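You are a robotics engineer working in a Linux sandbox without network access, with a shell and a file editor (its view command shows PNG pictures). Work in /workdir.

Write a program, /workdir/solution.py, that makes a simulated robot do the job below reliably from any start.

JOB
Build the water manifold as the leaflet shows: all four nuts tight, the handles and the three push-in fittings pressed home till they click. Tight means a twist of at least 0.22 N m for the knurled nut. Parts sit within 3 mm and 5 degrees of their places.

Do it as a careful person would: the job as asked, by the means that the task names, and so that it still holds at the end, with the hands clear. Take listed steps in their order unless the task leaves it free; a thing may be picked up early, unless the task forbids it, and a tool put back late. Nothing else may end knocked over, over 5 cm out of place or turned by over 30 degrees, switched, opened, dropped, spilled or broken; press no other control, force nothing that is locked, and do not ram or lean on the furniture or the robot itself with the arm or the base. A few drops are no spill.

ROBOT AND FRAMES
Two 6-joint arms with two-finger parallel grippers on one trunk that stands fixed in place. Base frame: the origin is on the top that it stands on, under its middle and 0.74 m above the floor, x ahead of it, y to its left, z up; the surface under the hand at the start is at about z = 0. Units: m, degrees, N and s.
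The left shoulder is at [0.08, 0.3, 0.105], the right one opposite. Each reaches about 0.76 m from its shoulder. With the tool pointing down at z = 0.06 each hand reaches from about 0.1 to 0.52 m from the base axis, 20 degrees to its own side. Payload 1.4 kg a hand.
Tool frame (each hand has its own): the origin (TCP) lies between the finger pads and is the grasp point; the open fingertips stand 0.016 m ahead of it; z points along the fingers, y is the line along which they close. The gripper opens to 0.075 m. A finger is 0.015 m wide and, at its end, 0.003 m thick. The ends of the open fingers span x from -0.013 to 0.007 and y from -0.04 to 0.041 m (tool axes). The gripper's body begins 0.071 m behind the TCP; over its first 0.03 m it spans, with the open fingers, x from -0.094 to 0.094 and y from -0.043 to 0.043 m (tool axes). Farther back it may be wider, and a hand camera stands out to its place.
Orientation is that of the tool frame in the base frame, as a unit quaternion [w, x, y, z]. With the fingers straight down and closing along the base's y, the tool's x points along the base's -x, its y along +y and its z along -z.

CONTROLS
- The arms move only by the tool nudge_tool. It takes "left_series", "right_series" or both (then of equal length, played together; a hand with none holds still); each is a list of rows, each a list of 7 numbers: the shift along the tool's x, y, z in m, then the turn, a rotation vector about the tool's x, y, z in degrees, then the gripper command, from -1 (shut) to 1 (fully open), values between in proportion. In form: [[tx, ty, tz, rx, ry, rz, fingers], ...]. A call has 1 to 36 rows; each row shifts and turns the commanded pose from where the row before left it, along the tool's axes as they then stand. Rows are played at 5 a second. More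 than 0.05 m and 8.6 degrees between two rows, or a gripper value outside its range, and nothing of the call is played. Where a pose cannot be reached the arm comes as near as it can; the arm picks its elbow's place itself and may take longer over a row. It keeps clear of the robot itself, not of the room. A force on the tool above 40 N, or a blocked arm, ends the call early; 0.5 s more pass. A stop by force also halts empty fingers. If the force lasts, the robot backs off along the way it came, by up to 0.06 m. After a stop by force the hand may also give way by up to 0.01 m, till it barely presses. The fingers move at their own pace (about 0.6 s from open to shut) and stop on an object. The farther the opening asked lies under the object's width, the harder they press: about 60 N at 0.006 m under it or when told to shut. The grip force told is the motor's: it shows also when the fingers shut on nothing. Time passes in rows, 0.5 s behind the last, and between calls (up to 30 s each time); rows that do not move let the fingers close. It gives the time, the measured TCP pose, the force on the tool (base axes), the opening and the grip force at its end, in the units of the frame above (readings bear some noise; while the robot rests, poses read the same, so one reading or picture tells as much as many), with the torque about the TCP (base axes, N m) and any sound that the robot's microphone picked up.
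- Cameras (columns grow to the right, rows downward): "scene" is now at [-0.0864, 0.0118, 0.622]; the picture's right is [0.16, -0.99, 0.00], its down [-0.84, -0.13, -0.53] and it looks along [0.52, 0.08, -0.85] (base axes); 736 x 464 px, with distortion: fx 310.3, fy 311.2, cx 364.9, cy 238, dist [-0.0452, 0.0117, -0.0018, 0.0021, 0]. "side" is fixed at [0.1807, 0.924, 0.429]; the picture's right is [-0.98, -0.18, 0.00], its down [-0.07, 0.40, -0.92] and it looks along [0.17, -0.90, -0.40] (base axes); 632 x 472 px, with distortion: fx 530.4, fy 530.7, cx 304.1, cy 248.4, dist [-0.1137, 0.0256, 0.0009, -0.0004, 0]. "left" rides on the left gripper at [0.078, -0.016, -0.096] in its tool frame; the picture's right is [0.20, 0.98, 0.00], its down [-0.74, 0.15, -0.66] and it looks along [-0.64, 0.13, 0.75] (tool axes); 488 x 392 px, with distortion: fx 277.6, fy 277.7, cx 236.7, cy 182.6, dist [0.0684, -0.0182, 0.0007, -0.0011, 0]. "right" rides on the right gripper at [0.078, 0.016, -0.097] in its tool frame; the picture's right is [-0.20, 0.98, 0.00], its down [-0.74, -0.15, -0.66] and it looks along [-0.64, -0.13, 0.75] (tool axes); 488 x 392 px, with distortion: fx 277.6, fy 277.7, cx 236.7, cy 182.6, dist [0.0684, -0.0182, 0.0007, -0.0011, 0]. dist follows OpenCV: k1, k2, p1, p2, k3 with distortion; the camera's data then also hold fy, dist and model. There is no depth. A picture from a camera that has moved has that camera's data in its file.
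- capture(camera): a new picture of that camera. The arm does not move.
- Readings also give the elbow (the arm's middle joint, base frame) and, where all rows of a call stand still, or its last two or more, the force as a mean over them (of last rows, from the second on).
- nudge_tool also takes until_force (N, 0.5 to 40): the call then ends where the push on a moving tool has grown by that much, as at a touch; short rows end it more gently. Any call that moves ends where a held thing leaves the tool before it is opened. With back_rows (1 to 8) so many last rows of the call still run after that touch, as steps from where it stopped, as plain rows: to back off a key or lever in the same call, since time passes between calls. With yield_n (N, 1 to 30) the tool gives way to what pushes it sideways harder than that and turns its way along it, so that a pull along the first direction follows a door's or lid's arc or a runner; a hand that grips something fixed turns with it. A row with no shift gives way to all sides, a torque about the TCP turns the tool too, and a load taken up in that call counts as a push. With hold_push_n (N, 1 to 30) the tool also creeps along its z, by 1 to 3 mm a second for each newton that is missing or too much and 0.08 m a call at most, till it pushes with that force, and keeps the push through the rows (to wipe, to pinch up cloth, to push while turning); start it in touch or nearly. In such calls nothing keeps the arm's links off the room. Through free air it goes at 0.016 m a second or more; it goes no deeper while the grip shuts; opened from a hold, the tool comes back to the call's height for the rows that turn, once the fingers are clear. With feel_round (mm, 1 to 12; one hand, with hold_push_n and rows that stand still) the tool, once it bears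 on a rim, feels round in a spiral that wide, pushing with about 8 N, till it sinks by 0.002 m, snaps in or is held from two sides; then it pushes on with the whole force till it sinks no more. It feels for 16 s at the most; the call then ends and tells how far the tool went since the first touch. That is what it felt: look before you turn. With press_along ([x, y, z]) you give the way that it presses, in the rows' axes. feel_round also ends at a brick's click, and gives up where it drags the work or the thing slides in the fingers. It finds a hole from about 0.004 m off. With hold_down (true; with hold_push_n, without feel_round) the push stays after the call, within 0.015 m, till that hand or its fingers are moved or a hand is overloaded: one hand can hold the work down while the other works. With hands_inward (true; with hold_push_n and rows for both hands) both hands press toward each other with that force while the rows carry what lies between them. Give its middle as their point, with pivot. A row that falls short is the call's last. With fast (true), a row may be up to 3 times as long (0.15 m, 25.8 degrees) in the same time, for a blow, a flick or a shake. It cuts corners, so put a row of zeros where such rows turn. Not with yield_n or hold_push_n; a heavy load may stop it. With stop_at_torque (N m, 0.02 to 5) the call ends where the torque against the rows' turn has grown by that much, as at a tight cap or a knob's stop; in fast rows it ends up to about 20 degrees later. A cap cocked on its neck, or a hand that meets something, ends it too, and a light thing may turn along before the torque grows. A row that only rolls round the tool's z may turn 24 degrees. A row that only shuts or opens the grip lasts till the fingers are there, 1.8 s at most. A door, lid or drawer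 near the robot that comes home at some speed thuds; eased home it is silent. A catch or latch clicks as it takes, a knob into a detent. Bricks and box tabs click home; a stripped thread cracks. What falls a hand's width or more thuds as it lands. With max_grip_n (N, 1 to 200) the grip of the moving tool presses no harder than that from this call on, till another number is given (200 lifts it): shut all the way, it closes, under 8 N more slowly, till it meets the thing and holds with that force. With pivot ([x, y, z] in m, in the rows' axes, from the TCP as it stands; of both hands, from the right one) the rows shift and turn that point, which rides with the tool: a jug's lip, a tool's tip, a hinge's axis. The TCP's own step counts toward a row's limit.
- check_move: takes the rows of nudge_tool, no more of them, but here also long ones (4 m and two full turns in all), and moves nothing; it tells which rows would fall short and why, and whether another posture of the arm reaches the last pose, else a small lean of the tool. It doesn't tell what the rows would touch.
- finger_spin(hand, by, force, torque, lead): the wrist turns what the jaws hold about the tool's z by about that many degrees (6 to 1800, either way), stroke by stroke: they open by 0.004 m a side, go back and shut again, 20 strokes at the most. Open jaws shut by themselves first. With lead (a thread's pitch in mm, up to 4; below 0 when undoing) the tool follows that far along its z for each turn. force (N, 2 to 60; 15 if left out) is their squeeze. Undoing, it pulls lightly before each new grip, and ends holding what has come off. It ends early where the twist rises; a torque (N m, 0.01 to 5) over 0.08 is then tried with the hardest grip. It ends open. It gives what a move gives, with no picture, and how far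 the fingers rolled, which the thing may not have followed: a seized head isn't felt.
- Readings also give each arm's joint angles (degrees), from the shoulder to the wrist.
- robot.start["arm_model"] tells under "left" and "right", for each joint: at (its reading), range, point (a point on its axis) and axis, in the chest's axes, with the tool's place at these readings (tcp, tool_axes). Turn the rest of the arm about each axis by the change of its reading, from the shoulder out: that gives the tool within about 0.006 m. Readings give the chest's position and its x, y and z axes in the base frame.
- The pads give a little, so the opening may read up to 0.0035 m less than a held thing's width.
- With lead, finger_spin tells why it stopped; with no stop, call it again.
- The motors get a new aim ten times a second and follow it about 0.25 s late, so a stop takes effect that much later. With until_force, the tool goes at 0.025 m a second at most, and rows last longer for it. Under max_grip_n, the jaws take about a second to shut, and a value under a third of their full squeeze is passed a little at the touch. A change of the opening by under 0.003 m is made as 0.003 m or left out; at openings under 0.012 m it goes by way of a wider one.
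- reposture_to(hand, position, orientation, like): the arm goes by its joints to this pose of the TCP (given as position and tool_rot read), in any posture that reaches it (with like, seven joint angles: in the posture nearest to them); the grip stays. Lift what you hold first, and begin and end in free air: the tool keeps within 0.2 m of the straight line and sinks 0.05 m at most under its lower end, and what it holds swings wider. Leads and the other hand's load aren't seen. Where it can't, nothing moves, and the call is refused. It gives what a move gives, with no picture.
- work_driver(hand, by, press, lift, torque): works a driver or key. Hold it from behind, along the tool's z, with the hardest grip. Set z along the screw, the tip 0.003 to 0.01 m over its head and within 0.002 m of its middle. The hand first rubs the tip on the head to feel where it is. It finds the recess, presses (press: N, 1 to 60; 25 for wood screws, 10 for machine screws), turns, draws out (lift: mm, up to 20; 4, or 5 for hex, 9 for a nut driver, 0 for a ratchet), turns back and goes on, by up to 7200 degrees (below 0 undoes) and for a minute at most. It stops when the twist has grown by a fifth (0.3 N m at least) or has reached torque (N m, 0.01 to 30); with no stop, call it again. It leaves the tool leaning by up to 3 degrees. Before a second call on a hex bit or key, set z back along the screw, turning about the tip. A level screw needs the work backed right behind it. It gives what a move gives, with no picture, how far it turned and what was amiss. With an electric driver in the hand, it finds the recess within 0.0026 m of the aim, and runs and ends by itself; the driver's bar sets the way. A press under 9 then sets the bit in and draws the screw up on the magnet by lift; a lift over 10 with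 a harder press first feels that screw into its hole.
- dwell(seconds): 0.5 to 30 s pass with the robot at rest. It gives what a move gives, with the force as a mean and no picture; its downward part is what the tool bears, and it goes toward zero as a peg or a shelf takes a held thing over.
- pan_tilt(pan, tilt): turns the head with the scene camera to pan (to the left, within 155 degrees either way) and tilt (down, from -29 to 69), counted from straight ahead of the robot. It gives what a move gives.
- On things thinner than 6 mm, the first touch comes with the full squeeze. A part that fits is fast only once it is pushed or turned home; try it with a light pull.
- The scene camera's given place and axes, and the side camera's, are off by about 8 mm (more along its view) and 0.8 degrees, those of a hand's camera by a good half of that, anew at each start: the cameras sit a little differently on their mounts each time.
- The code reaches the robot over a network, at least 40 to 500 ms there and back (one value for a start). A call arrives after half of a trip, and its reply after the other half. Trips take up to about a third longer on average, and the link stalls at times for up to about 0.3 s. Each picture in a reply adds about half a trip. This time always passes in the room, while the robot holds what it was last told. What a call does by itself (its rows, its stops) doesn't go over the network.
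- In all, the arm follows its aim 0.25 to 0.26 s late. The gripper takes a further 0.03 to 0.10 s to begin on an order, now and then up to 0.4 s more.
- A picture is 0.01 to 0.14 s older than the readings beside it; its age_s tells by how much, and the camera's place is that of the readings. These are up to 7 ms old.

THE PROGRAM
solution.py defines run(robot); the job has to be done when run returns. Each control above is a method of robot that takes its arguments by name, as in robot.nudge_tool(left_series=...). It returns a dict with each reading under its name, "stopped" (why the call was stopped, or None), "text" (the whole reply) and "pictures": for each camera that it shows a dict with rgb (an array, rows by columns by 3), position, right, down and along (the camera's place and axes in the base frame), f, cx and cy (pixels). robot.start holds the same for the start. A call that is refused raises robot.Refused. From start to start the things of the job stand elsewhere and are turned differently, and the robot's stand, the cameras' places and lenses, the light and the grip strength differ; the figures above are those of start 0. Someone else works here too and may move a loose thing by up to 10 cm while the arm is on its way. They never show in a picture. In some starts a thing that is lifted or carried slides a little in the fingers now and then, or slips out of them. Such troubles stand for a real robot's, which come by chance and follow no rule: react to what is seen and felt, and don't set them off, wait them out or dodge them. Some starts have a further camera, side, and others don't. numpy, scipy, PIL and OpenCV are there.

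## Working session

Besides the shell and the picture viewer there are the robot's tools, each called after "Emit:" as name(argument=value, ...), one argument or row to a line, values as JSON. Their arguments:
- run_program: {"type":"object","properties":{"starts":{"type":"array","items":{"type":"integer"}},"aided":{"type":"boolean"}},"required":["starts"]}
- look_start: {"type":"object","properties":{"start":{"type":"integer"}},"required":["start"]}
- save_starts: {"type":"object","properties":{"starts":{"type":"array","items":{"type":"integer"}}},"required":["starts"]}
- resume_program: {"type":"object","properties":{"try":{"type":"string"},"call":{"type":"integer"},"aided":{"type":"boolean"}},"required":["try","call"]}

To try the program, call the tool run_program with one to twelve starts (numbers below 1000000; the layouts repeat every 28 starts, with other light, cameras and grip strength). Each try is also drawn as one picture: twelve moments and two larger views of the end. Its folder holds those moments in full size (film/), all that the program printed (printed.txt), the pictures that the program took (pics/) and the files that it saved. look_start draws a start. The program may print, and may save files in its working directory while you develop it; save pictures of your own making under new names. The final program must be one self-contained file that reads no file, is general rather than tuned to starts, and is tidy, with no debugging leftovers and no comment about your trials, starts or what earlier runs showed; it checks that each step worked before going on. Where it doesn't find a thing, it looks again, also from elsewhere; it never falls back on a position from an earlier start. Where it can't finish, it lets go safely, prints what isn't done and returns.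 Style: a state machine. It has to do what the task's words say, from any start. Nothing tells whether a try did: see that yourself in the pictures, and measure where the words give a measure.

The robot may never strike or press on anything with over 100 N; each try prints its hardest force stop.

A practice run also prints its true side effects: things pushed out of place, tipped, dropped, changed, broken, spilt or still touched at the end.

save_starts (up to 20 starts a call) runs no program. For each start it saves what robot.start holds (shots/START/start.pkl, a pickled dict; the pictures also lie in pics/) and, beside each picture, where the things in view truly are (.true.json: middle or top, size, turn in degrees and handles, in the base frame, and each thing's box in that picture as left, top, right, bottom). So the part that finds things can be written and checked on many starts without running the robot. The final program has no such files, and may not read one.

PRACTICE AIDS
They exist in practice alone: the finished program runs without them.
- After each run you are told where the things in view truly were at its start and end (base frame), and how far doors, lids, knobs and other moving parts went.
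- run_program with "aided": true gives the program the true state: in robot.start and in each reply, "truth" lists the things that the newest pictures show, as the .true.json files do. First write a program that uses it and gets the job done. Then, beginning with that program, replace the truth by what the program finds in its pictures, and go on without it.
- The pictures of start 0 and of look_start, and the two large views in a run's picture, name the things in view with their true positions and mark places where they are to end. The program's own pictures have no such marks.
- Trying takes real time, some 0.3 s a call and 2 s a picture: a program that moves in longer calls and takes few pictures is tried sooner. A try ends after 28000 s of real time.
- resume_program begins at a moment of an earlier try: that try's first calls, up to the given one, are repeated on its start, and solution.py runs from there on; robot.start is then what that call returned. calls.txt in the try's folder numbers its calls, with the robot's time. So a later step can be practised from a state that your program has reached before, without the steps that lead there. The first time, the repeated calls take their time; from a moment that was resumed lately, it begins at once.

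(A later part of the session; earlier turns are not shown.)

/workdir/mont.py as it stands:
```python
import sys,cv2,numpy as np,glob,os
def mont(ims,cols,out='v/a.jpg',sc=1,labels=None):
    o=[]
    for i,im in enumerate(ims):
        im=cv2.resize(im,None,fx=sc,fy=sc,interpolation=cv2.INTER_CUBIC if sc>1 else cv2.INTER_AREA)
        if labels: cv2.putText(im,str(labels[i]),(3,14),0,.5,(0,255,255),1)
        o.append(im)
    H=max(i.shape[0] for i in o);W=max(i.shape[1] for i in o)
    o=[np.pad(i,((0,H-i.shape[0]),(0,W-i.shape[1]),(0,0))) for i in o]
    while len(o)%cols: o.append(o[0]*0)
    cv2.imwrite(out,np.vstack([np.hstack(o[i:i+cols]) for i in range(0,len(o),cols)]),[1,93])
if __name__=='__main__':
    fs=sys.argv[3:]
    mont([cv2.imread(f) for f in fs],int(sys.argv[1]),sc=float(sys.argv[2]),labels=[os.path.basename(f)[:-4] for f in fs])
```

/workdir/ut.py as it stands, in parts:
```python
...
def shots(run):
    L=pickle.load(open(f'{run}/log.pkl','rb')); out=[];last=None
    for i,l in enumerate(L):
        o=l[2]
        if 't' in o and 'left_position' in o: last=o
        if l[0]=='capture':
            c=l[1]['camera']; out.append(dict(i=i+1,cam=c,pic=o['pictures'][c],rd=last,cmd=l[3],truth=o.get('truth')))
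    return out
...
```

View /workdir/v/a.jpg

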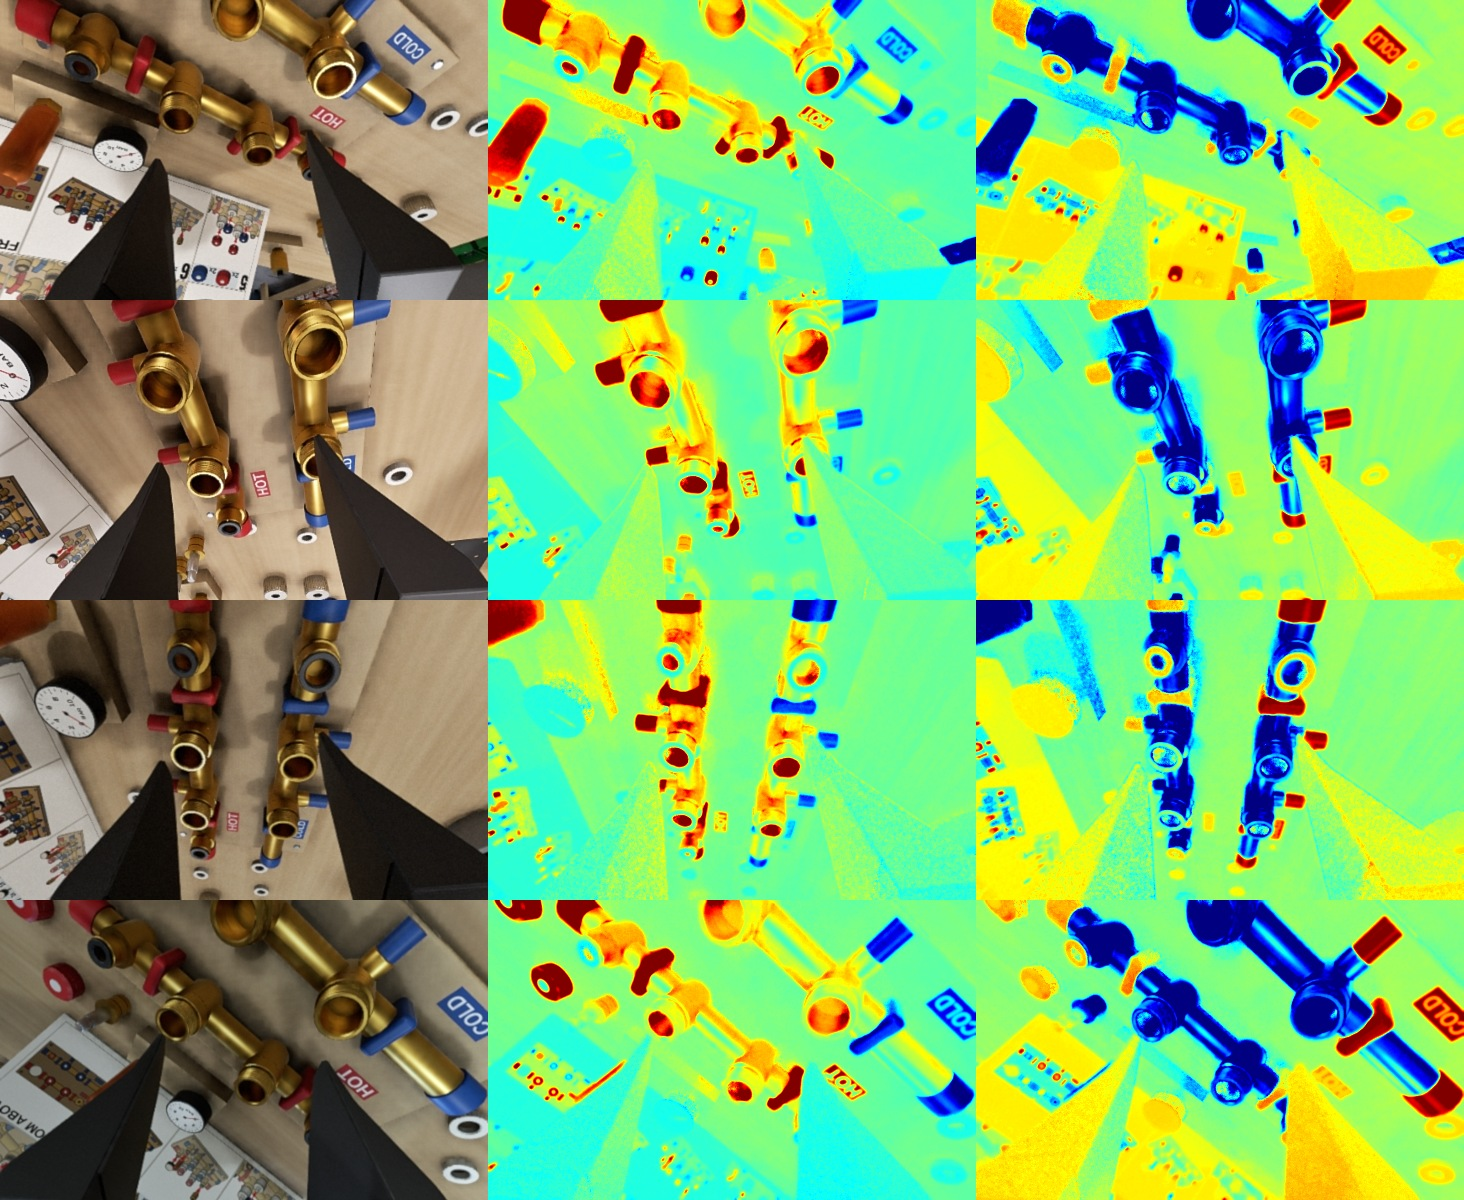

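```bash
cd /workdir; mkdir -p src; cat > src/00_head.py <<'E'
"""Builds the water manifold: cartridges, packing rings, nuts, handles, push-in fittings.

Lengths are in millimetres and angles in degrees; a pose is a 4 x 4 matrix in the base frame.
"""
import itertools
from dataclasses import dataclass, field

import cv2
import numpy as np
from scipy.spatial import ConvexHull
from scipy.spatial.transform import Rotation

# ---------------------------------------------------------------------------- poses

UP = np.array([0.0, 0.0, 1.0])
norm = np.linalg.norm


def rx(angle):
    c, s = np.cos(np.radians(angle)), np.sin(np.radians(angle))
    return np.array([[1, 0, 0], [0, c, -s], [0, s, c]])


def ry(angle):
    c, s = np.cos(np.radians(angle)), np.sin(np.radians(angle))
    return np.array([[c, 0, s], [0, 1, 0], [-s, 0, c]])


def rz(angle):
    c, s = np.cos(np.radians(angle)), np.sin(np.radians(angle))
    return np.array([[c, -s, 0], [s, c, 0], [0, 0, 1]])


def turn(vector):
    return cv2.Rodrigues(np.radians(np.asarray(vector, float)))[0]


def turn_vector(matrix):
    return np.degrees(Rotation.from_matrix(matrix).as_rotvec())


def pose(place=(0, 0, 0), axes=None):
    result = np.eye(4)
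    result[:3, 3] = place
    if axes is not None:
        result[:3, :3] = axes
    return result


def inverse(frame):
    return pose(-frame[:3, 3] @ frame[:3, :3], frame[:3, :3].T)


def carry(frame, points):
    return np.asarray(points) @ frame[:3, :3].T + frame[:3, 3]


def screw(six):
    return pose(six[:3], turn(six[3:]))


def unscrew(frame):
    return np.r_[frame[:3, 3], turn_vector(frame[:3, :3])]


def shifted(frame, shift):
    return pose(frame[:3, 3] + shift, frame[:3, :3])


def nudged(frame, six):
    """The frame shifted and turned about its own origin, along the base axes."""
    return pose(frame[:3, 3] + six[:3], turn(six[3:]) @ frame[:3, :3])


def difference(frame, other):
    """What nudges the other frame onto the first."""
    return np.r_[frame[:3, 3] - other[:3, 3], turn_vector(frame[:3, :3] @ other[:3, :3].T)]


def bearing(vector):
    return float(np.degrees(np.arctan2(vector[1], vector[0])))


def angle_between(a, b):
    return float(np.degrees(np.arctan2(norm(np.cross(a, b)), np.dot(a, b))))


def ramp(value, low, high):
    return np.clip((value - low) / (high - low), 0, 1)


E
cat > src/10_vision.py <<'E'
# ---------------------------------------------------------------------------- pictures

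BENCH_CHROMA = np.array([0.15, -0.25])


def log_colour(rgb):
    """Red against green, blue against green, and lightness, all as logarithms."""
    logs = np.log(np.maximum(rgb, 0) + 6)
    return logs[..., 0] - logs[..., 1], logs[..., 2] - logs[..., 1], logs.mean(-1)


def likeness(look, rgb):
    """How well colours pass for a material, from 0 to 1."""
    a, b, light = log_colour(rgb)
    if look == "red":
        return ramp(np.minimum(a, a + b), 0.25, 0.7)
    if look == "blue":
        return ramp(b - a, 0.2, 0.65)
    if look == "brass":
        return ramp(-b, 0.4, 0.75)
    if look == "copper":
        return ramp(a, 0.45, 0.7) * ramp(-b, 0.3, 0.6)
    if look == "grey":
        return ramp(b - a, -0.33, -0.15) * ramp(a, 0.35, 0.2) * ramp(b - a, 0.6, 0.4)
    if look == "wood":
        return ramp(np.hypot(a - 0.17, 0.8 * (b + 0.29)), 0.19, 0.1)
    return ramp(light, 4.5, 3.7)


def contrast(look, inside, outside):
    """How well two colours pass for the inside and the outside of a material's outline."""
    if look == "any":
        return np.ones(inside.shape[:-1])
    if look.startswith("not "):
        return contrast(look[4:], outside, inside)
    if look == "dark":
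        return ramp(log_colour(outside)[2] - log_colour(inside)[2], 0.03, 0.3)
    return ramp(likeness(look, inside) - likeness(look, outside), 0.1, 0.55)


class Picture:
    def __init__(self, data, gains=1.0):
        self.rgb = (data["rgb"] * gains).astype(np.float32)
        self.size = np.array(self.rgb.shape[1::-1])
        self.focal = np.array([data["f"], data.get("fy", data["f"])], float)
        self.centre = np.array([data["cx"], data["cy"]], float)
        self.dist = np.array(data.get("dist", np.zeros(5)), float)
        u, _, v = np.linalg.svd(np.array([data["right"], data["down"], data["along"]], float).T)
        self.given = pose(1000 * np.array(data["position"], float), u @ v)
        self.camera = self.given
        self.hidden = np.zeros(self.rgb.shape[:2], np.uint8)

    def project(self, points):
        """Pixels of points that are given in the camera's frame."""
        plane = points[..., :2] / np.maximum(points[..., 2:], 1.0)
        x, y = plane[..., 0], plane[..., 1]
        k1, k2, p1, p2, k3 = self.dist
        r = np.minimum(x * x + y * y, 3.0)
        gain = 1 + r * (k1 + r * (k2 + r * k3)) + 2 * np.clip(p1 * y + p2 * x, -0.02, 0.02)
        return np.stack([x * gain + p2 * r, y * gain + p1 * r], -1) * self.focal + self.centre

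    def pixels(self, points):
        return self.project(carry(inverse(self.camera), points))

    def rays(self, pixels):
        plane = ((np.asarray(pixels, float) - self.centre) / self.focal).reshape(-1, 1, 2)
        plane = cv2.undistortPoints(plane, np.eye(3), self.dist).reshape(-1, 2)
        return np.c_[plane, np.ones(len(plane))] @ self.camera[:3, :3].T

    def at_height(self, pixels, height):
        rays, eye = self.rays(pixels), self.camera[:3, 3]
        return eye + rays * ((height - eye[2]) / np.minimum(rays[:, 2:], -1e-3))

    def shows(self, pixels, border=2):
        inside = ((pixels >= border) & (pixels <= self.size - 1 - border)).all(-1)
        at = np.clip(np.rint(pixels), 0, self.size - 1).astype(int)
        return inside & (self.hidden[at[..., 1], at[..., 0]] == 0)

    def colours(self, pixels):
        flat = pixels.reshape(-1, 2).astype(np.float32)
        padded = np.pad(flat, ((0, -len(flat) % 512 + 512), (0, 0))).reshape(-1, 512, 2)
        found = cv2.remap(self.rgb, padded, None, cv2.INTER_LINEAR, borderMode=cv2.BORDER_REPLICATE)
        return found.reshape(-1, 3)[:len(flat)].reshape(*pixels.shape[:-1], 3)


# ---------------------------------------------------------------------------- outline fitting

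class Solid:
    """A convex piece of a model. With a look its outline is sought; with planes it hides others."""
    PLANES = 14

    def __init__(self, points, look=None, coarse=None, planes=None):
        self.points, self.look, self.planes = np.asarray(points, float), look, planes
        if coarse is not None:
            planes = ConvexHull(coarse).equations
            planes = planes[np.unique(planes.round(4) + 0.0, axis=0, return_index=True)[1]]
            self.planes = np.resize(planes + [0, 0, 0, 0.3], (self.PLANES, 4))

    def at(self, frame):
        planes = None if self.planes is None else self.planes @ inverse(frame)
        return Solid(carry(frame, self.points), self.look, planes=planes)

    def unsought(self):
        return Solid(self.points, planes=self.planes)


def circle(radius, height, count=40):
    around = np.arange(count) * 2 * np.pi / count
    return np.c_[radius * np.cos(around), radius * np.sin(around), np.full(count, float(height))]


def disc(radius, height, look):
    return Solid(circle(radius, height), look)


def turned(profile, look=None):
    """A convex body of revolution about z, from pairs of radius and height."""
    radius = max(r for r, _ in profile)
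    wide = [z for r, z in profile if r > 0.92 * radius]
    coarse = np.r_[circle(radius, min(wide), 12), circle(radius, max(wide), 12)]
    return Solid(np.concatenate([circle(r, z) for r, z in profile]), look, coarse)


def rod(radius, low, high, look=None):
    return turned([(radius, low), (radius, high)], look)


def placed(solids, frame):
    return [solid.at(frame) for solid in solids]


def covered(points, eye, solids):
    """Which points the solids hide from the eye."""
    planes = np.array([solid.planes for solid in solids if solid.planes is not None], np.float32)
    if not len(planes) or not len(points):
        return np.zeros(len(points), bool)
    at_eye = planes[..., :3] @ eye.astype(np.float32) + planes[..., 3]
    slope = np.einsum("nk,spk->nsp", (points - eye).astype(np.float32), planes[..., :3], optimize=True)
    crossing = -at_eye / np.where(slope == 0, np.float32(1e-9), slope)
    enter = np.where(slope < 0, crossing, 0).max(-1)
    leave = np.where(slope >= 0, crossing, 1).min(-1)
    return (np.maximum(enter, 0) < np.minimum(leave, 1)).any(-1)


class Outline:
    """Points along the visible outlines of solids, and the picture's edges near them."""
    STEP = 0.5
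    CANDIDATES = 4

    def __init__(self, picture, solids, view, spacing=3.0):
        """The view takes the solids' frame into the camera's."""
        self.picture = picture
        self.looks = [solid.look for solid in solids]
        parts = [(np.zeros((0, 3)), np.zeros((0, 2)), np.zeros(0, int))]
        for number, solid in enumerate(solids):
            traced = self.trace(solid, view, spacing) if solid.look else None
            if traced:
                parts.append((*traced, np.full(len(traced[0]), number)))
        points, normals, owners = (np.concatenate(column) for column in zip(*parts))
        pixels = picture.project(carry(view, points))
        keep = picture.shows(pixels, 3)
        keep[keep] = ~covered(points[keep], inverse(view)[:3, 3], solids)
        self.points, self.normals, self.owners, self.pixels = points[keep], normals[keep], owners[keep], pixels[keep]
        self.offsets = self.strengths = np.zeros((len(self.points), self.CANDIDATES))

    def trace(self, solid, view, spacing):
        seen = carry(view, solid.points)
        if seen[:, 2].min() < 15:
            return None
        flat = seen[:, :2] / seen[:, 2:] * self.picture.focal
        if (flat.min(0) > 0.6 * self.picture.size).any() or (flat.max(0) < -0.6 * self.picture.size).any():
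            return None
        ring = cv2.convexHull(flat.astype(np.float32), returnPoints=False)[:, 0]
        following = np.roll(ring, -1)
        lengths = norm(flat[following] - flat[ring], axis=1) + 1e-9
        ends = np.cumsum(lengths)
        count = int(np.clip(ends[-1] / spacing, 12, 160))
        along = (np.arange(count) + 0.5) * ends[-1] / count
        side = np.searchsorted(ends, along)
        way = solid.points[following[side]] - solid.points[ring[side]]
        points = solid.points[following[side]] - way * ((ends[side] - along) / lengths[side])[:, None]
        step = 0.05 * way / (norm(way, axis=1, keepdims=True) + 1e-9)
        tangent = self.picture.project(carry(view, points + step)) - self.picture.project(carry(view, points - step))
        tangent /= norm(tangent, axis=1, keepdims=True) + 1e-12
        return points, np.c_[tangent[:, 1], -tangent[:, 0]]

    def search(self, reach):
        """Lists for each point the best edges of the right look within reach (pixels) across the outline."""
        if not len(self.points):
            return self
        across = np.arange(-reach - 2.5, reach + 2.51, self.STEP)
        tangents = self.normals[:, ::-1] * [1, -1]
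        line = self.pixels[:, None] + across[:, None] * self.normals[:, None]
        profile = sum(self.picture.colours(line + k * tangents[:, None]) for k in (-1, 0, 1)) / 3
        slope = norm(profile[:, 5:-3] - profile[:, 3:-5], axis=-1)
        before, peak, after = slope[:, :-2], slope[:, 1:-1], slope[:, 2:]
        inside, outside = profile[:, 1:-9], profile[:, 9:-1]
        strength = ramp(peak / (20 + 0.5 * (inside + outside).mean(-1)), 0.03, 0.2)
        strength *= (peak > before) & (peak >= after) & self.picture.shows(line[:, 5:-5])
        looks = np.array(self.looks, object)[self.owners]
        for look in set(looks):
            rows = looks == look
            strength[rows] *= np.max([contrast(one, inside[rows], outside[rows]) for one in look.split("|")], 0)
        offsets = across[5:-5] + self.STEP * np.clip(
            0.5 * (after - before) / np.maximum(2 * peak - before - after, 1e-6), -0.5, 0.5)
        best = np.argsort(-strength * (1 - 0.6 * np.abs(offsets) / (reach + 1)), axis=1)[:, :self.CANDIDATES]
        self.offsets, self.strengths = np.take_along_axis(offsets, best, 1), np.take_along_axis(strength, best, 1)
        return self

    def travel(self, view):
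        """How far each point moves across the outline under another view."""
        return ((self.picture.project(carry(view, self.points)) - self.pixels) * self.normals).sum(1)

    def match(self, travel, sigma):
        """For each point the way to its edge, and how much that counts."""
        gap = self.offsets - travel[:, None]
        weight = self.strengths * np.exp(-0.5 * (gap / sigma) ** 2)
        total = weight.sum(1)
        return (weight * gap).sum(1) / (total + 1e-9), weight.max(1, initial=0) ** 2 / (total + 0.1)

    def support(self, travel=0.0, sigma=1.0):
        gap = self.offsets - np.asarray(travel)[..., None]
        return (self.strengths * np.exp(-0.5 * (gap / sigma) ** 2)).max(-1, initial=0)

    def best_shift(self, reach):
        """The shift of the whole outline in the picture that puts the most of it on edges."""
        line = np.arange(-reach, reach + 0.1, 1.5)
        shifts = np.stack(np.meshgrid(line, line), -1).reshape(-1, 2)
        shifts = shifts[norm(shifts, axis=1) <= reach]
        score = self.support(shifts @ self.normals.T, 2.0).sum(1)
        return shifts[np.argmax(score * (1 - 0.15 * (norm(shifts, axis=1) / reach) ** 2))]


@dataclass
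class Fit:
    values: np.ndarray
    information: np.ndarray
    covariance: np.ndarray
    share: float
    count: float
    outline: Outline


def fit_outline(picture, solids, view_of, prior, reach=0, start=None, spacing=3.0, noise=1.0):
    """Finds the values for which view_of(values) lays the solids on the picture's edges.

    The prior is the covariance of the values about zero; reach is how many pixels off they may be.
    """
    belief = np.linalg.inv(prior)
    values = np.zeros(len(prior)) if start is None else np.array(start, float)
    information = np.zeros_like(belief)
    stages = [(reach, None)] * bool(reach) + [(7, (3.0, 2.2, 1.6, 1.2)), (3, (1.2, 0.9, 0.7, 0.7))]
    for span, sigmas in stages:
        outline = Outline(picture, solids, view_of(values), spacing if sigmas else 1.5 * spacing).search(span)
        if len(outline.points) < 6:
            return Fit(values, 0 * belief, prior, 0.0, 0.0, outline)
        slopes = np.stack([outline.travel(view_of(values + 0.01 * unit)) for unit in np.eye(len(values))], 1) / 0.01
        if sigmas is None:
            wanted = outline.normals @ outline.best_shift(reach)
            weight = 4.0 / len(wanted)
            values = values + np.linalg.solve(weight * slopes.T @ slopes + belief, weight * slopes.T @ wanted)
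            continue
        for sigma in sigmas:
            gap, weight = outline.match(outline.travel(view_of(values)), sigma)
            weight = weight / (noise * sigma / 0.7) ** 2
            information = slopes.T @ (slopes * weight[:, None])
            values = values + np.linalg.solve(information + belief, slopes.T @ (weight * gap) - belief @ values)
    support = outline.support(outline.travel(view_of(values)))
    return Fit(values, information, np.linalg.inv(information + belief), support.mean(), support.sum(), outline)


E
cat > dev.py <<'E'
import glob as _g,pickle,json,os,time,sys
for _f in sorted(_g.glob('/workdir/src/*.py')): exec(compile(open(_f).read(),_f,'exec'))
from mont import mont
from ut import shots
import glob
np.set_printoptions(suppress=True,linewidth=200,precision=3)
def toolT(o,h):
    q=o[h+'_tool_rot']; return pose(1000*np.array(o[h+'_position']),Rotation.from_quat([q[1],q[2],q[3],q[0]]).as_matrix())
def draw(pic,items,sc=2,crop=None):
    im=cv2.resize(np.clip(pic.rgb[...,::-1],0,255).astype(np.uint8),None,fx=sc,fy=sc,interpolation=cv2.INTER_CUBIC)
    for solids,view in items:
        o=Outline(pic,solids,view).search(3); s=o.support()
        for p,v in zip(o.pixels,s): cv2.circle(im,tuple(np.rint(((p+.5)*sc-.5)*8).astype(int).tolist()),8,(0,255,0) if v>.4 else (255,0,255),-1,cv2.LINE_AA,3)
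    if crop is not None: im=im[int(crop[1]*sc):int(crop[3]*sc),int(crop[0]*sc):int(crop[2]*sc)]
    return im
E
cat > geo0.py <<'E'
from dev import *
G=dict(row=45,seat=40,sock=113,seatz=77,bore=12,rim=15,body=17.5,bodyz=62,pz=33,pr=12.5,capr=15,cap0=140,cap1=160,kv=79,kt=4,kw=17,kz=50,kr=5,oz=33,orad=8,o0=30,o1=50,sz=68,sr=12,sb=7,sbody=15,sbz=62,top=12,Hu=13.4,Hv=113.5,Ha=0,Cu=-78,Cv=113,Ca=3.8,Lw=8,Ll=19.3,Cw=8,Cl=19.3)
def clamp(g):
    pts=[]
    for s in(-1,1):
        for t in(-1,1):
            pts.append([s*g['kw'],t*g['kt'],g['top']])
            for a in np.radians([0,30,60,90]): pts.append([s*(g['kw']-g['kr']+g['kr']*np.cos(a)),t*g['kt'],g['kz']-g['kr']+g['kr']*np.sin(a)])
    return np.array(pts)
def board(g,labels=True):
    S=[]
    def add(n,s): s.name=n; S.append(s)
    for r,col in((1,'red'),(-1,'blue')):
        u=r*g['row']; F=pose([u,0,g['pz']],rx(-90))
        add('pipe',rod(g['pr'],-g['cap0']-1,g['cap0']+1,'brass').at(F))
        for s in(-1,1):
            add('cap',rod(g['capr'],s*g['cap0'],s*g['cap1'],col).at(F))
            add('clamp',Solid(clamp(g),col,clamp(g)).at(pose([u,s*g['kv'],0])))
            O=pose([u,s*g['seat'],g['oz']],ry(90*r))
            add('out',rod(g['orad'],g['o0'],g['o1'],col).at(O)); add('x',rod(g['orad'],0,g['o0']).at(O))
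            P=pose([u,s*g['seat'],0])
            add('x',rod(g['body'],18,g['bodyz']).at(P)); add('x',rod(g['rim'],g['bodyz'],g['seatz']).at(P))
            add('bore',disc(g['bore'],g['seatz'],'dark').at(P)); add('rim',disc(g['rim'],g['seatz'],'any').at(P))
            if (r,s)!=(-1,1):
                P=pose([u,s*g['sock'],0])
                add('x',rod(g['sbody'],18,g['sbz']).at(P)); add('collet',disc(g['sr'],g['sz'],'grey').at(P)); add('hole',disc(g['sb'],g['sz'],'not grey').at(P))
    for n,c,w,l in(('H','red','Lw','Ll'),('C','blue','Cw','Cl')):
        if labels: add('label',Solid([[a*g[w],b*g[l],g['top']] for a in(-1,1) for b in(-1,1)],c).at(pose([g[n+'u'],g[n+'v'],0],rz(g[n+'a']))))
    return S
def darkmask(pic,S,h):
    ims=np.array([s['pic']['rgb'].max(-1) for s in S if s['cam']==h and s['rd'][h+'_opening']>.07]).astype(np.float32)
    m=(np.percentile(ims,80,axis=0)<70).astype(np.uint8); m[:110]=0
    m=np.maximum.accumulate(m,0); pic.hidden=cv2.dilate(m,np.ones((7,7),np.uint8)); return pic.hidden
if __name__=='__main__':
    S=shots('runs/006_start0'); B=pose([311.5,-99.7,0]); M=board(G); ims=[]
    for k in(3,10,13,15):
        pic=Picture(S[k]['pic']); darkmask(pic,S,'right'); T=toolT(S[k]['rd'],'right'); C=inverse(T)@pic.given
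        view=lambda v: inverse(nudged(T,v)@C)@B
        t=time.time(); f=fit_outline(pic,M,view,np.diag([8,8,8,3,3,3.])**2,reach=24); print(time.time()-t,f.values,f.share,np.sqrt(np.diag(f.covariance)))
        ims.append(draw(pic,[(M,view(f.values))],crop=(0,0,488,290)))
    mont(ims,2)
E
python3 geo0.py
```

```text
0.061903953552246094 [ 3.822  1.48   2.659 -1.329  1.214  0.55 ] 0.544364637933037 [0.173 0.162 0.191 0.073 0.11  0.059]
0.054558515548706055 [-0.045 -4.458  1.247 -0.666 -0.602  0.682] 0.5081210392535191 [0.4   0.245 0.377 0.116 0.17  0.068]
0.0600130558013916 [ 0.552 -2.671  0.114 -0.481 -0.016  0.441] 0.540014783203431 [0.161 0.133 0.154 0.082 0.099 0.04 ]
0.05581402778625488 [ 1.618 -4.758 -1.695 -0.789 -0.136  0.398] 0.42766339198444103 [0.216 0.168 0.246 0.095 0.145 0.061]
```

View /workdir/v/a.jpg

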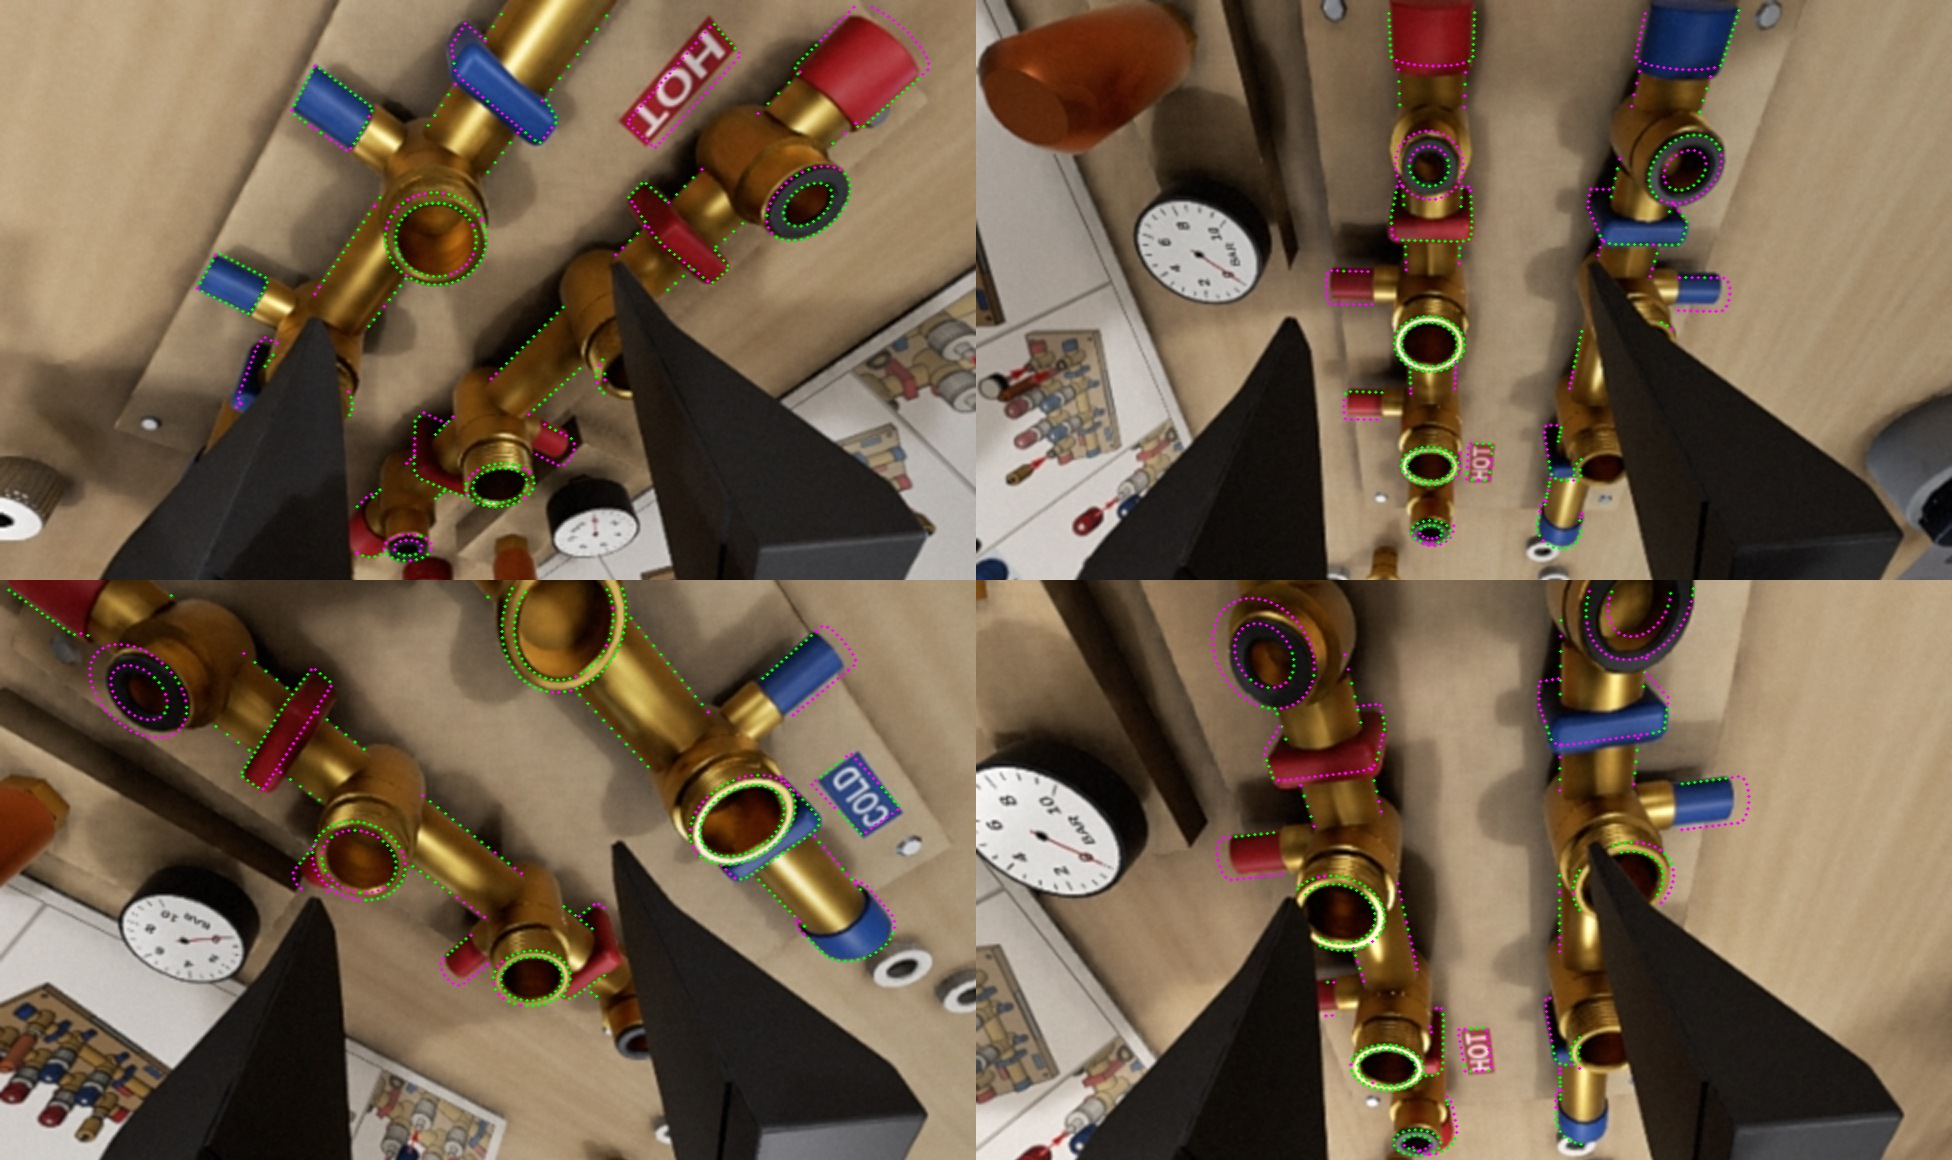

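```bash
cd /workdir; cat > ba.py <<'E'
"""offline geometry refinement: views = [dict(pic, view_of(v), prior, v, make(G)->solids)]"""
from dev import *
def bary(o,solids,view):
    I=np.zeros((len(o.points),2),int);F=np.zeros(len(o.points));off=np.cumsum([0]+[len(s.points) for s in solids])
    for n in set(o.owners):
        s=solids[n];seen=carry(view,s.points);ring=cv2.convexHull((seen[:,:2]/seen[:,2:]*o.picture.focal).astype(np.float32),returnPoints=False)[:,0];nx=np.roll(ring,-1)
        r=o.owners==n;P=o.points[r];A=s.points[ring];D=s.points[nx]-A
        f=np.clip(((P[:,None]-A)*D).sum(-1)/((D*D).sum(-1)+1e-12),0,1);k=norm(A+f[...,None]*D-P[:,None],axis=-1).argmin(1)
        I[r]=np.c_[ring[k],nx[k]]+off[n];F[r]=f[np.arange(len(k)),k]
    return I,F
def refine(G,make,views,fixed=(),sched=(3,3,2,2,1.5,1.2,1,.8,.7,.7,.7),minshare=.3,damp=3.):
    keys=[k for k in G if k not in fixed]
    for sg in sched:
        cache={};H=np.eye(len(keys))*damp;b=np.zeros(len(keys));sh=[]
        for V in views:
            tag=V.get('tag')
            if tag not in cache:
                mk=(lambda g:make(g)) if tag is None else (lambda g:make(g,tag))
                M=mk(G);P0=np.concatenate([s.points for s in M])
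                cache[tag]=M,np.array([(np.concatenate([s.points for s in mk({**G,k:G[k]+.01})])-P0) for k in keys])
            M,dP=cache[tag]
            f=fit_outline(V['pic'],M,V['view_of'],V['prior'],reach=V.pop('reach',0),start=V.get('v'));V['v']=v=f.values;V['fit']=f;sh.append(f.share)
            if f.share<minshare: continue
            T=V['view_of'](v);o=Outline(V['pic'],M,T).search(max(3,int(2.5*sg)));I,F=bary(o,M,T)
            Jp=np.stack([o.travel(V['view_of'](v+.01*u)) for u in np.eye(len(v))],1)/.01
            d=dP[:,I[:,0]]*(1-F)[:,None]+dP[:,I[:,1]]*F[:,None]
            Jg=(((V['pic'].project(carry(T,o.points+d))-o.pixels)*o.normals).sum(-1)/.01).T
            gap,w=o.match(np.zeros(len(F)),sg);Bp=np.linalg.inv(V['prior'])
            A=np.linalg.inv(Jp.T@(Jp*w[:,None])+Bp);C=Jg.T@(Jp*w[:,None])
            H+=Jg.T@(Jg*w[:,None])-C@A@C.T;b+=Jg.T@(w*gap)-C@A@(Jp.T@(w*gap)-Bp@v)
        x=np.linalg.solve(H,b)
        for k,d in zip(keys,x):G[k]+=d
        print('%.1f:%.3f/%.2f'%(sg,np.median(sh),np.abs(x).max()),end=' ',flush=True)
    sd=np.sqrt(np.diag(np.linalg.inv(H)))
    print('\n'+', '.join('%s=%.2f%s'%(k,G[k],'?' if s>.25 else '') for k,s in zip(keys,sd)))
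    return G
E
python3 - <<'E'
s=open('geo0.py').read()
s=s.replace("""add('x',rod(g['sbody'],18,g['sbz']).at(P)); add('collet',disc(g['sr'],g['sz'],'grey').at(P)); add('hole',disc(g['sb'],g['sz'],'not grey').at(P))""",
"""n={(1,1):'v',(1,-1):'g',(-1,-1):'a'}[r,s]
                add('x',rod(g['sbody'],18,g['sbz']).at(P)); add('collet',rod(g['sr'+n],g['sz'+n]-g['sh'],g['sz'+n],'grey').at(P)); add('hole',disc(g['sb'+n],g['sz'+n]-g['sd'],'not grey').at(P))""")
s=s.replace("sz=68,sr=12,sb=7,","szv=68,srv=12,sbv=7,szg=68,srg=10.5,sbg=5.5,sza=68,sra=13,sba=8,sh=1.5,sd=.5,")
s=s.replace("cap0=140,cap1=160","cap0=139,cap1=157").replace("o1=50","o1=48").replace("orad=8","orad=7.3").replace("sbz=62","sbz=58")
open('geo0.py','w').write(s)
E
cat > geo1.py <<'E'
from ba import *
from geo0 import G,board,darkmask
M=board(G);views=[]
for st in(0,1,4,9):
    S=shots(f'runs/006_start{st}');pic=Picture(S[0]['pic'])
    Bv=lambda v: pose([311+v[0],-100+v[1],0],rz(v[2]))
    f=max((fit_outline(pic,M,lambda v:inverse(pic.given)@Bv(v),np.diag([50,50,10.])**2,reach=20,start=[0,0,a]) for a in(-5,0,5)),key=lambda f:f.count);B=Bv(f.values);print(st,f.values,f.share)
    mk={h:darkmask(Picture(next(s for s in S if s['cam']==h)['pic']),S,h) for h in('left','right')}
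    for s in S[3:]:
        h=s['cam']
        if s['rd'][h+'_opening']<.07: continue
        pic=Picture(s['pic']);pic.hidden=mk[h];T=toolT(s['rd'],h);C=inverse(T)@pic.given
        views.append(dict(pic=pic,view_of=lambda v,T=T,C=C,B=B:inverse(nudged(T,v)@C)@B,prior=np.diag([12,12,8,3,3,3.])**2,reach=36,st=st,h=h,rd=s['rd'],cmd=s['cmd'],B=B,C=C))
refine(G,board,views,fixed=('seat','top','body','bodyz','sbody','sbz'),sched=(3,3,2,2,1.5,1.2))
for V in views:
    if V['fit'].share<.5: V['v']=np.median([W['v'] for W in views if (W['st'],W['h'])==(V['st'],V['h'])],0);V['reach']=24
refine(G,board,views,fixed=('seat','top','body','bodyz','sbody','sbz'),sched=(2,1.5,1,1,.8,.7,.7),minshare=.5)
print(np.sort([V['fit'].share for V in views])[::8])
M=board(G);R={}
for V in views:
    o=V['fit'].outline;sp=o.support(o.travel(V['view_of'](V['v'])))
    for n,x in zip(o.owners,sp):R.setdefault(M[n].name+(str(V['st'])+M[n].look if M[n].name=='label' else ''),[]).append(x)
print({k:(len(v),round(float(np.mean(v)),2)) for k,v in R.items()})
pickle.dump((G,[dict(st=V['st'],h=V['h'],rd=V['rd'],cmd=V['cmd'],B=V['B'],C=V['C'],view=V['view_of'](V['v']),cov=V['fit'].covariance,share=V['fit'].share) for V in views]),open('geo1.pkl','wb'))
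mont([draw(V['pic'],[(M,V['view_of'](V['v']))],crop=(0,0,488,290)) for V in (views[0],views[10],views[50],views[170])],2)
E
time python3 geo1.py
```

```text
0 [-2.812  7.237  0.669] 0.6212454381621961
1 [ 8.255  4.469 -1.278] 0.6359788316506747
4 [-7.332  3.174 -0.022] 0.7396025172527094
9 [ 3.    -9.273  0.966] 0.6817697337147866
3.0:0.397/3.99 3.0:0.667/1.33 2.0:0.723/0.50 2.0:0.727/0.40 1.5:0.728/0.18 1.2:0.732/0.35 
row=44.88, sock=111.97, seatz=74.45, bore=11.83, rim=14.05, pz=33.07, pr=12.17, capr=14.07, cap0=136.09, cap1=155.60, kv=77.94, kt=4.86, kw=16.37, kz=46.56, kr=-0.51, oz=27.46, orad=7.44, o0=27.49, o1=47.90, szv=66.95, srv=11.36, sbv=6.67, szg=66.78, srg=9.80, sbg=5.24, sza=66.66, sra=12.83, sba=8.35, sh=0.10, sd=0.88, Hu=10.93, Hv=111.78, Ha=0.12, Cu=-78.88, Cv=111.83, Ca=0.09, Lw=7.84, Ll=19.82, Cw=7.85, Cl=19.81
2.0:0.744/0.29 1.5:0.741/0.10 1.0:0.744/0.11 1.0:0.747/0.06 0.8:0.748/0.05 0.7:0.750/0.05 0.7:0.751/0.05 
row=44.87, sock=111.91, seatz=74.54, bore=11.57, rim=14.25, pz=33.31, pr=12.31, capr=14.07, cap0=136.00, cap1=155.44, kv=77.91, kt=4.89, kw=16.21, kz=46.29, kr=-0.87, oz=27.52, orad=7.47, o0=27.43, o1=47.88, szv=67.02, srv=11.38, sbv=6.74, szg=66.84, srg=9.85, sbg=5.22, sza=66.78, sra=12.82, sba=8.28, sh=-0.03, sd=0.68, Hu=11.02, Hv=111.80, Ha=0.04, Cu=-78.79, Cv=111.81, Ca=0.03, Lw=7.87, Ll=19.83, Cw=7.85, Cl=19.81
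[0.694 0.707 0.718 0.721 0.725 0.73  0.734 0.736 0.739 0.742 0.747 0.75  0.752 0.755 0.757 0.762 0.766 0.769 0.772 0.775 0.78  0.79  0.804]
{'pipe': (14811, 0.63), 'cap': (9449, 0.75), 'clamp': (15800, 0.71), 'out': (8867, 0.81), 'bore': (16417, 0.77), 'rim': (20074, 0.75), 'collet': (8184, 0.84), 'hole': (5029, 0.74), 'label0red': (1240, 0.85), 'label0blue': (605, 0.93), 'label1red': (1079, 0.85), 'label1blue': (642, 0.91), 'label4red': (1182, 0.81), 'label4blue': (860, 0.91), 'label9red': (1144, 0.75), 'label9blue': (906, 0.93)}
real	1m39.543s
user	3m11.757s
sys	0m1.565s
```

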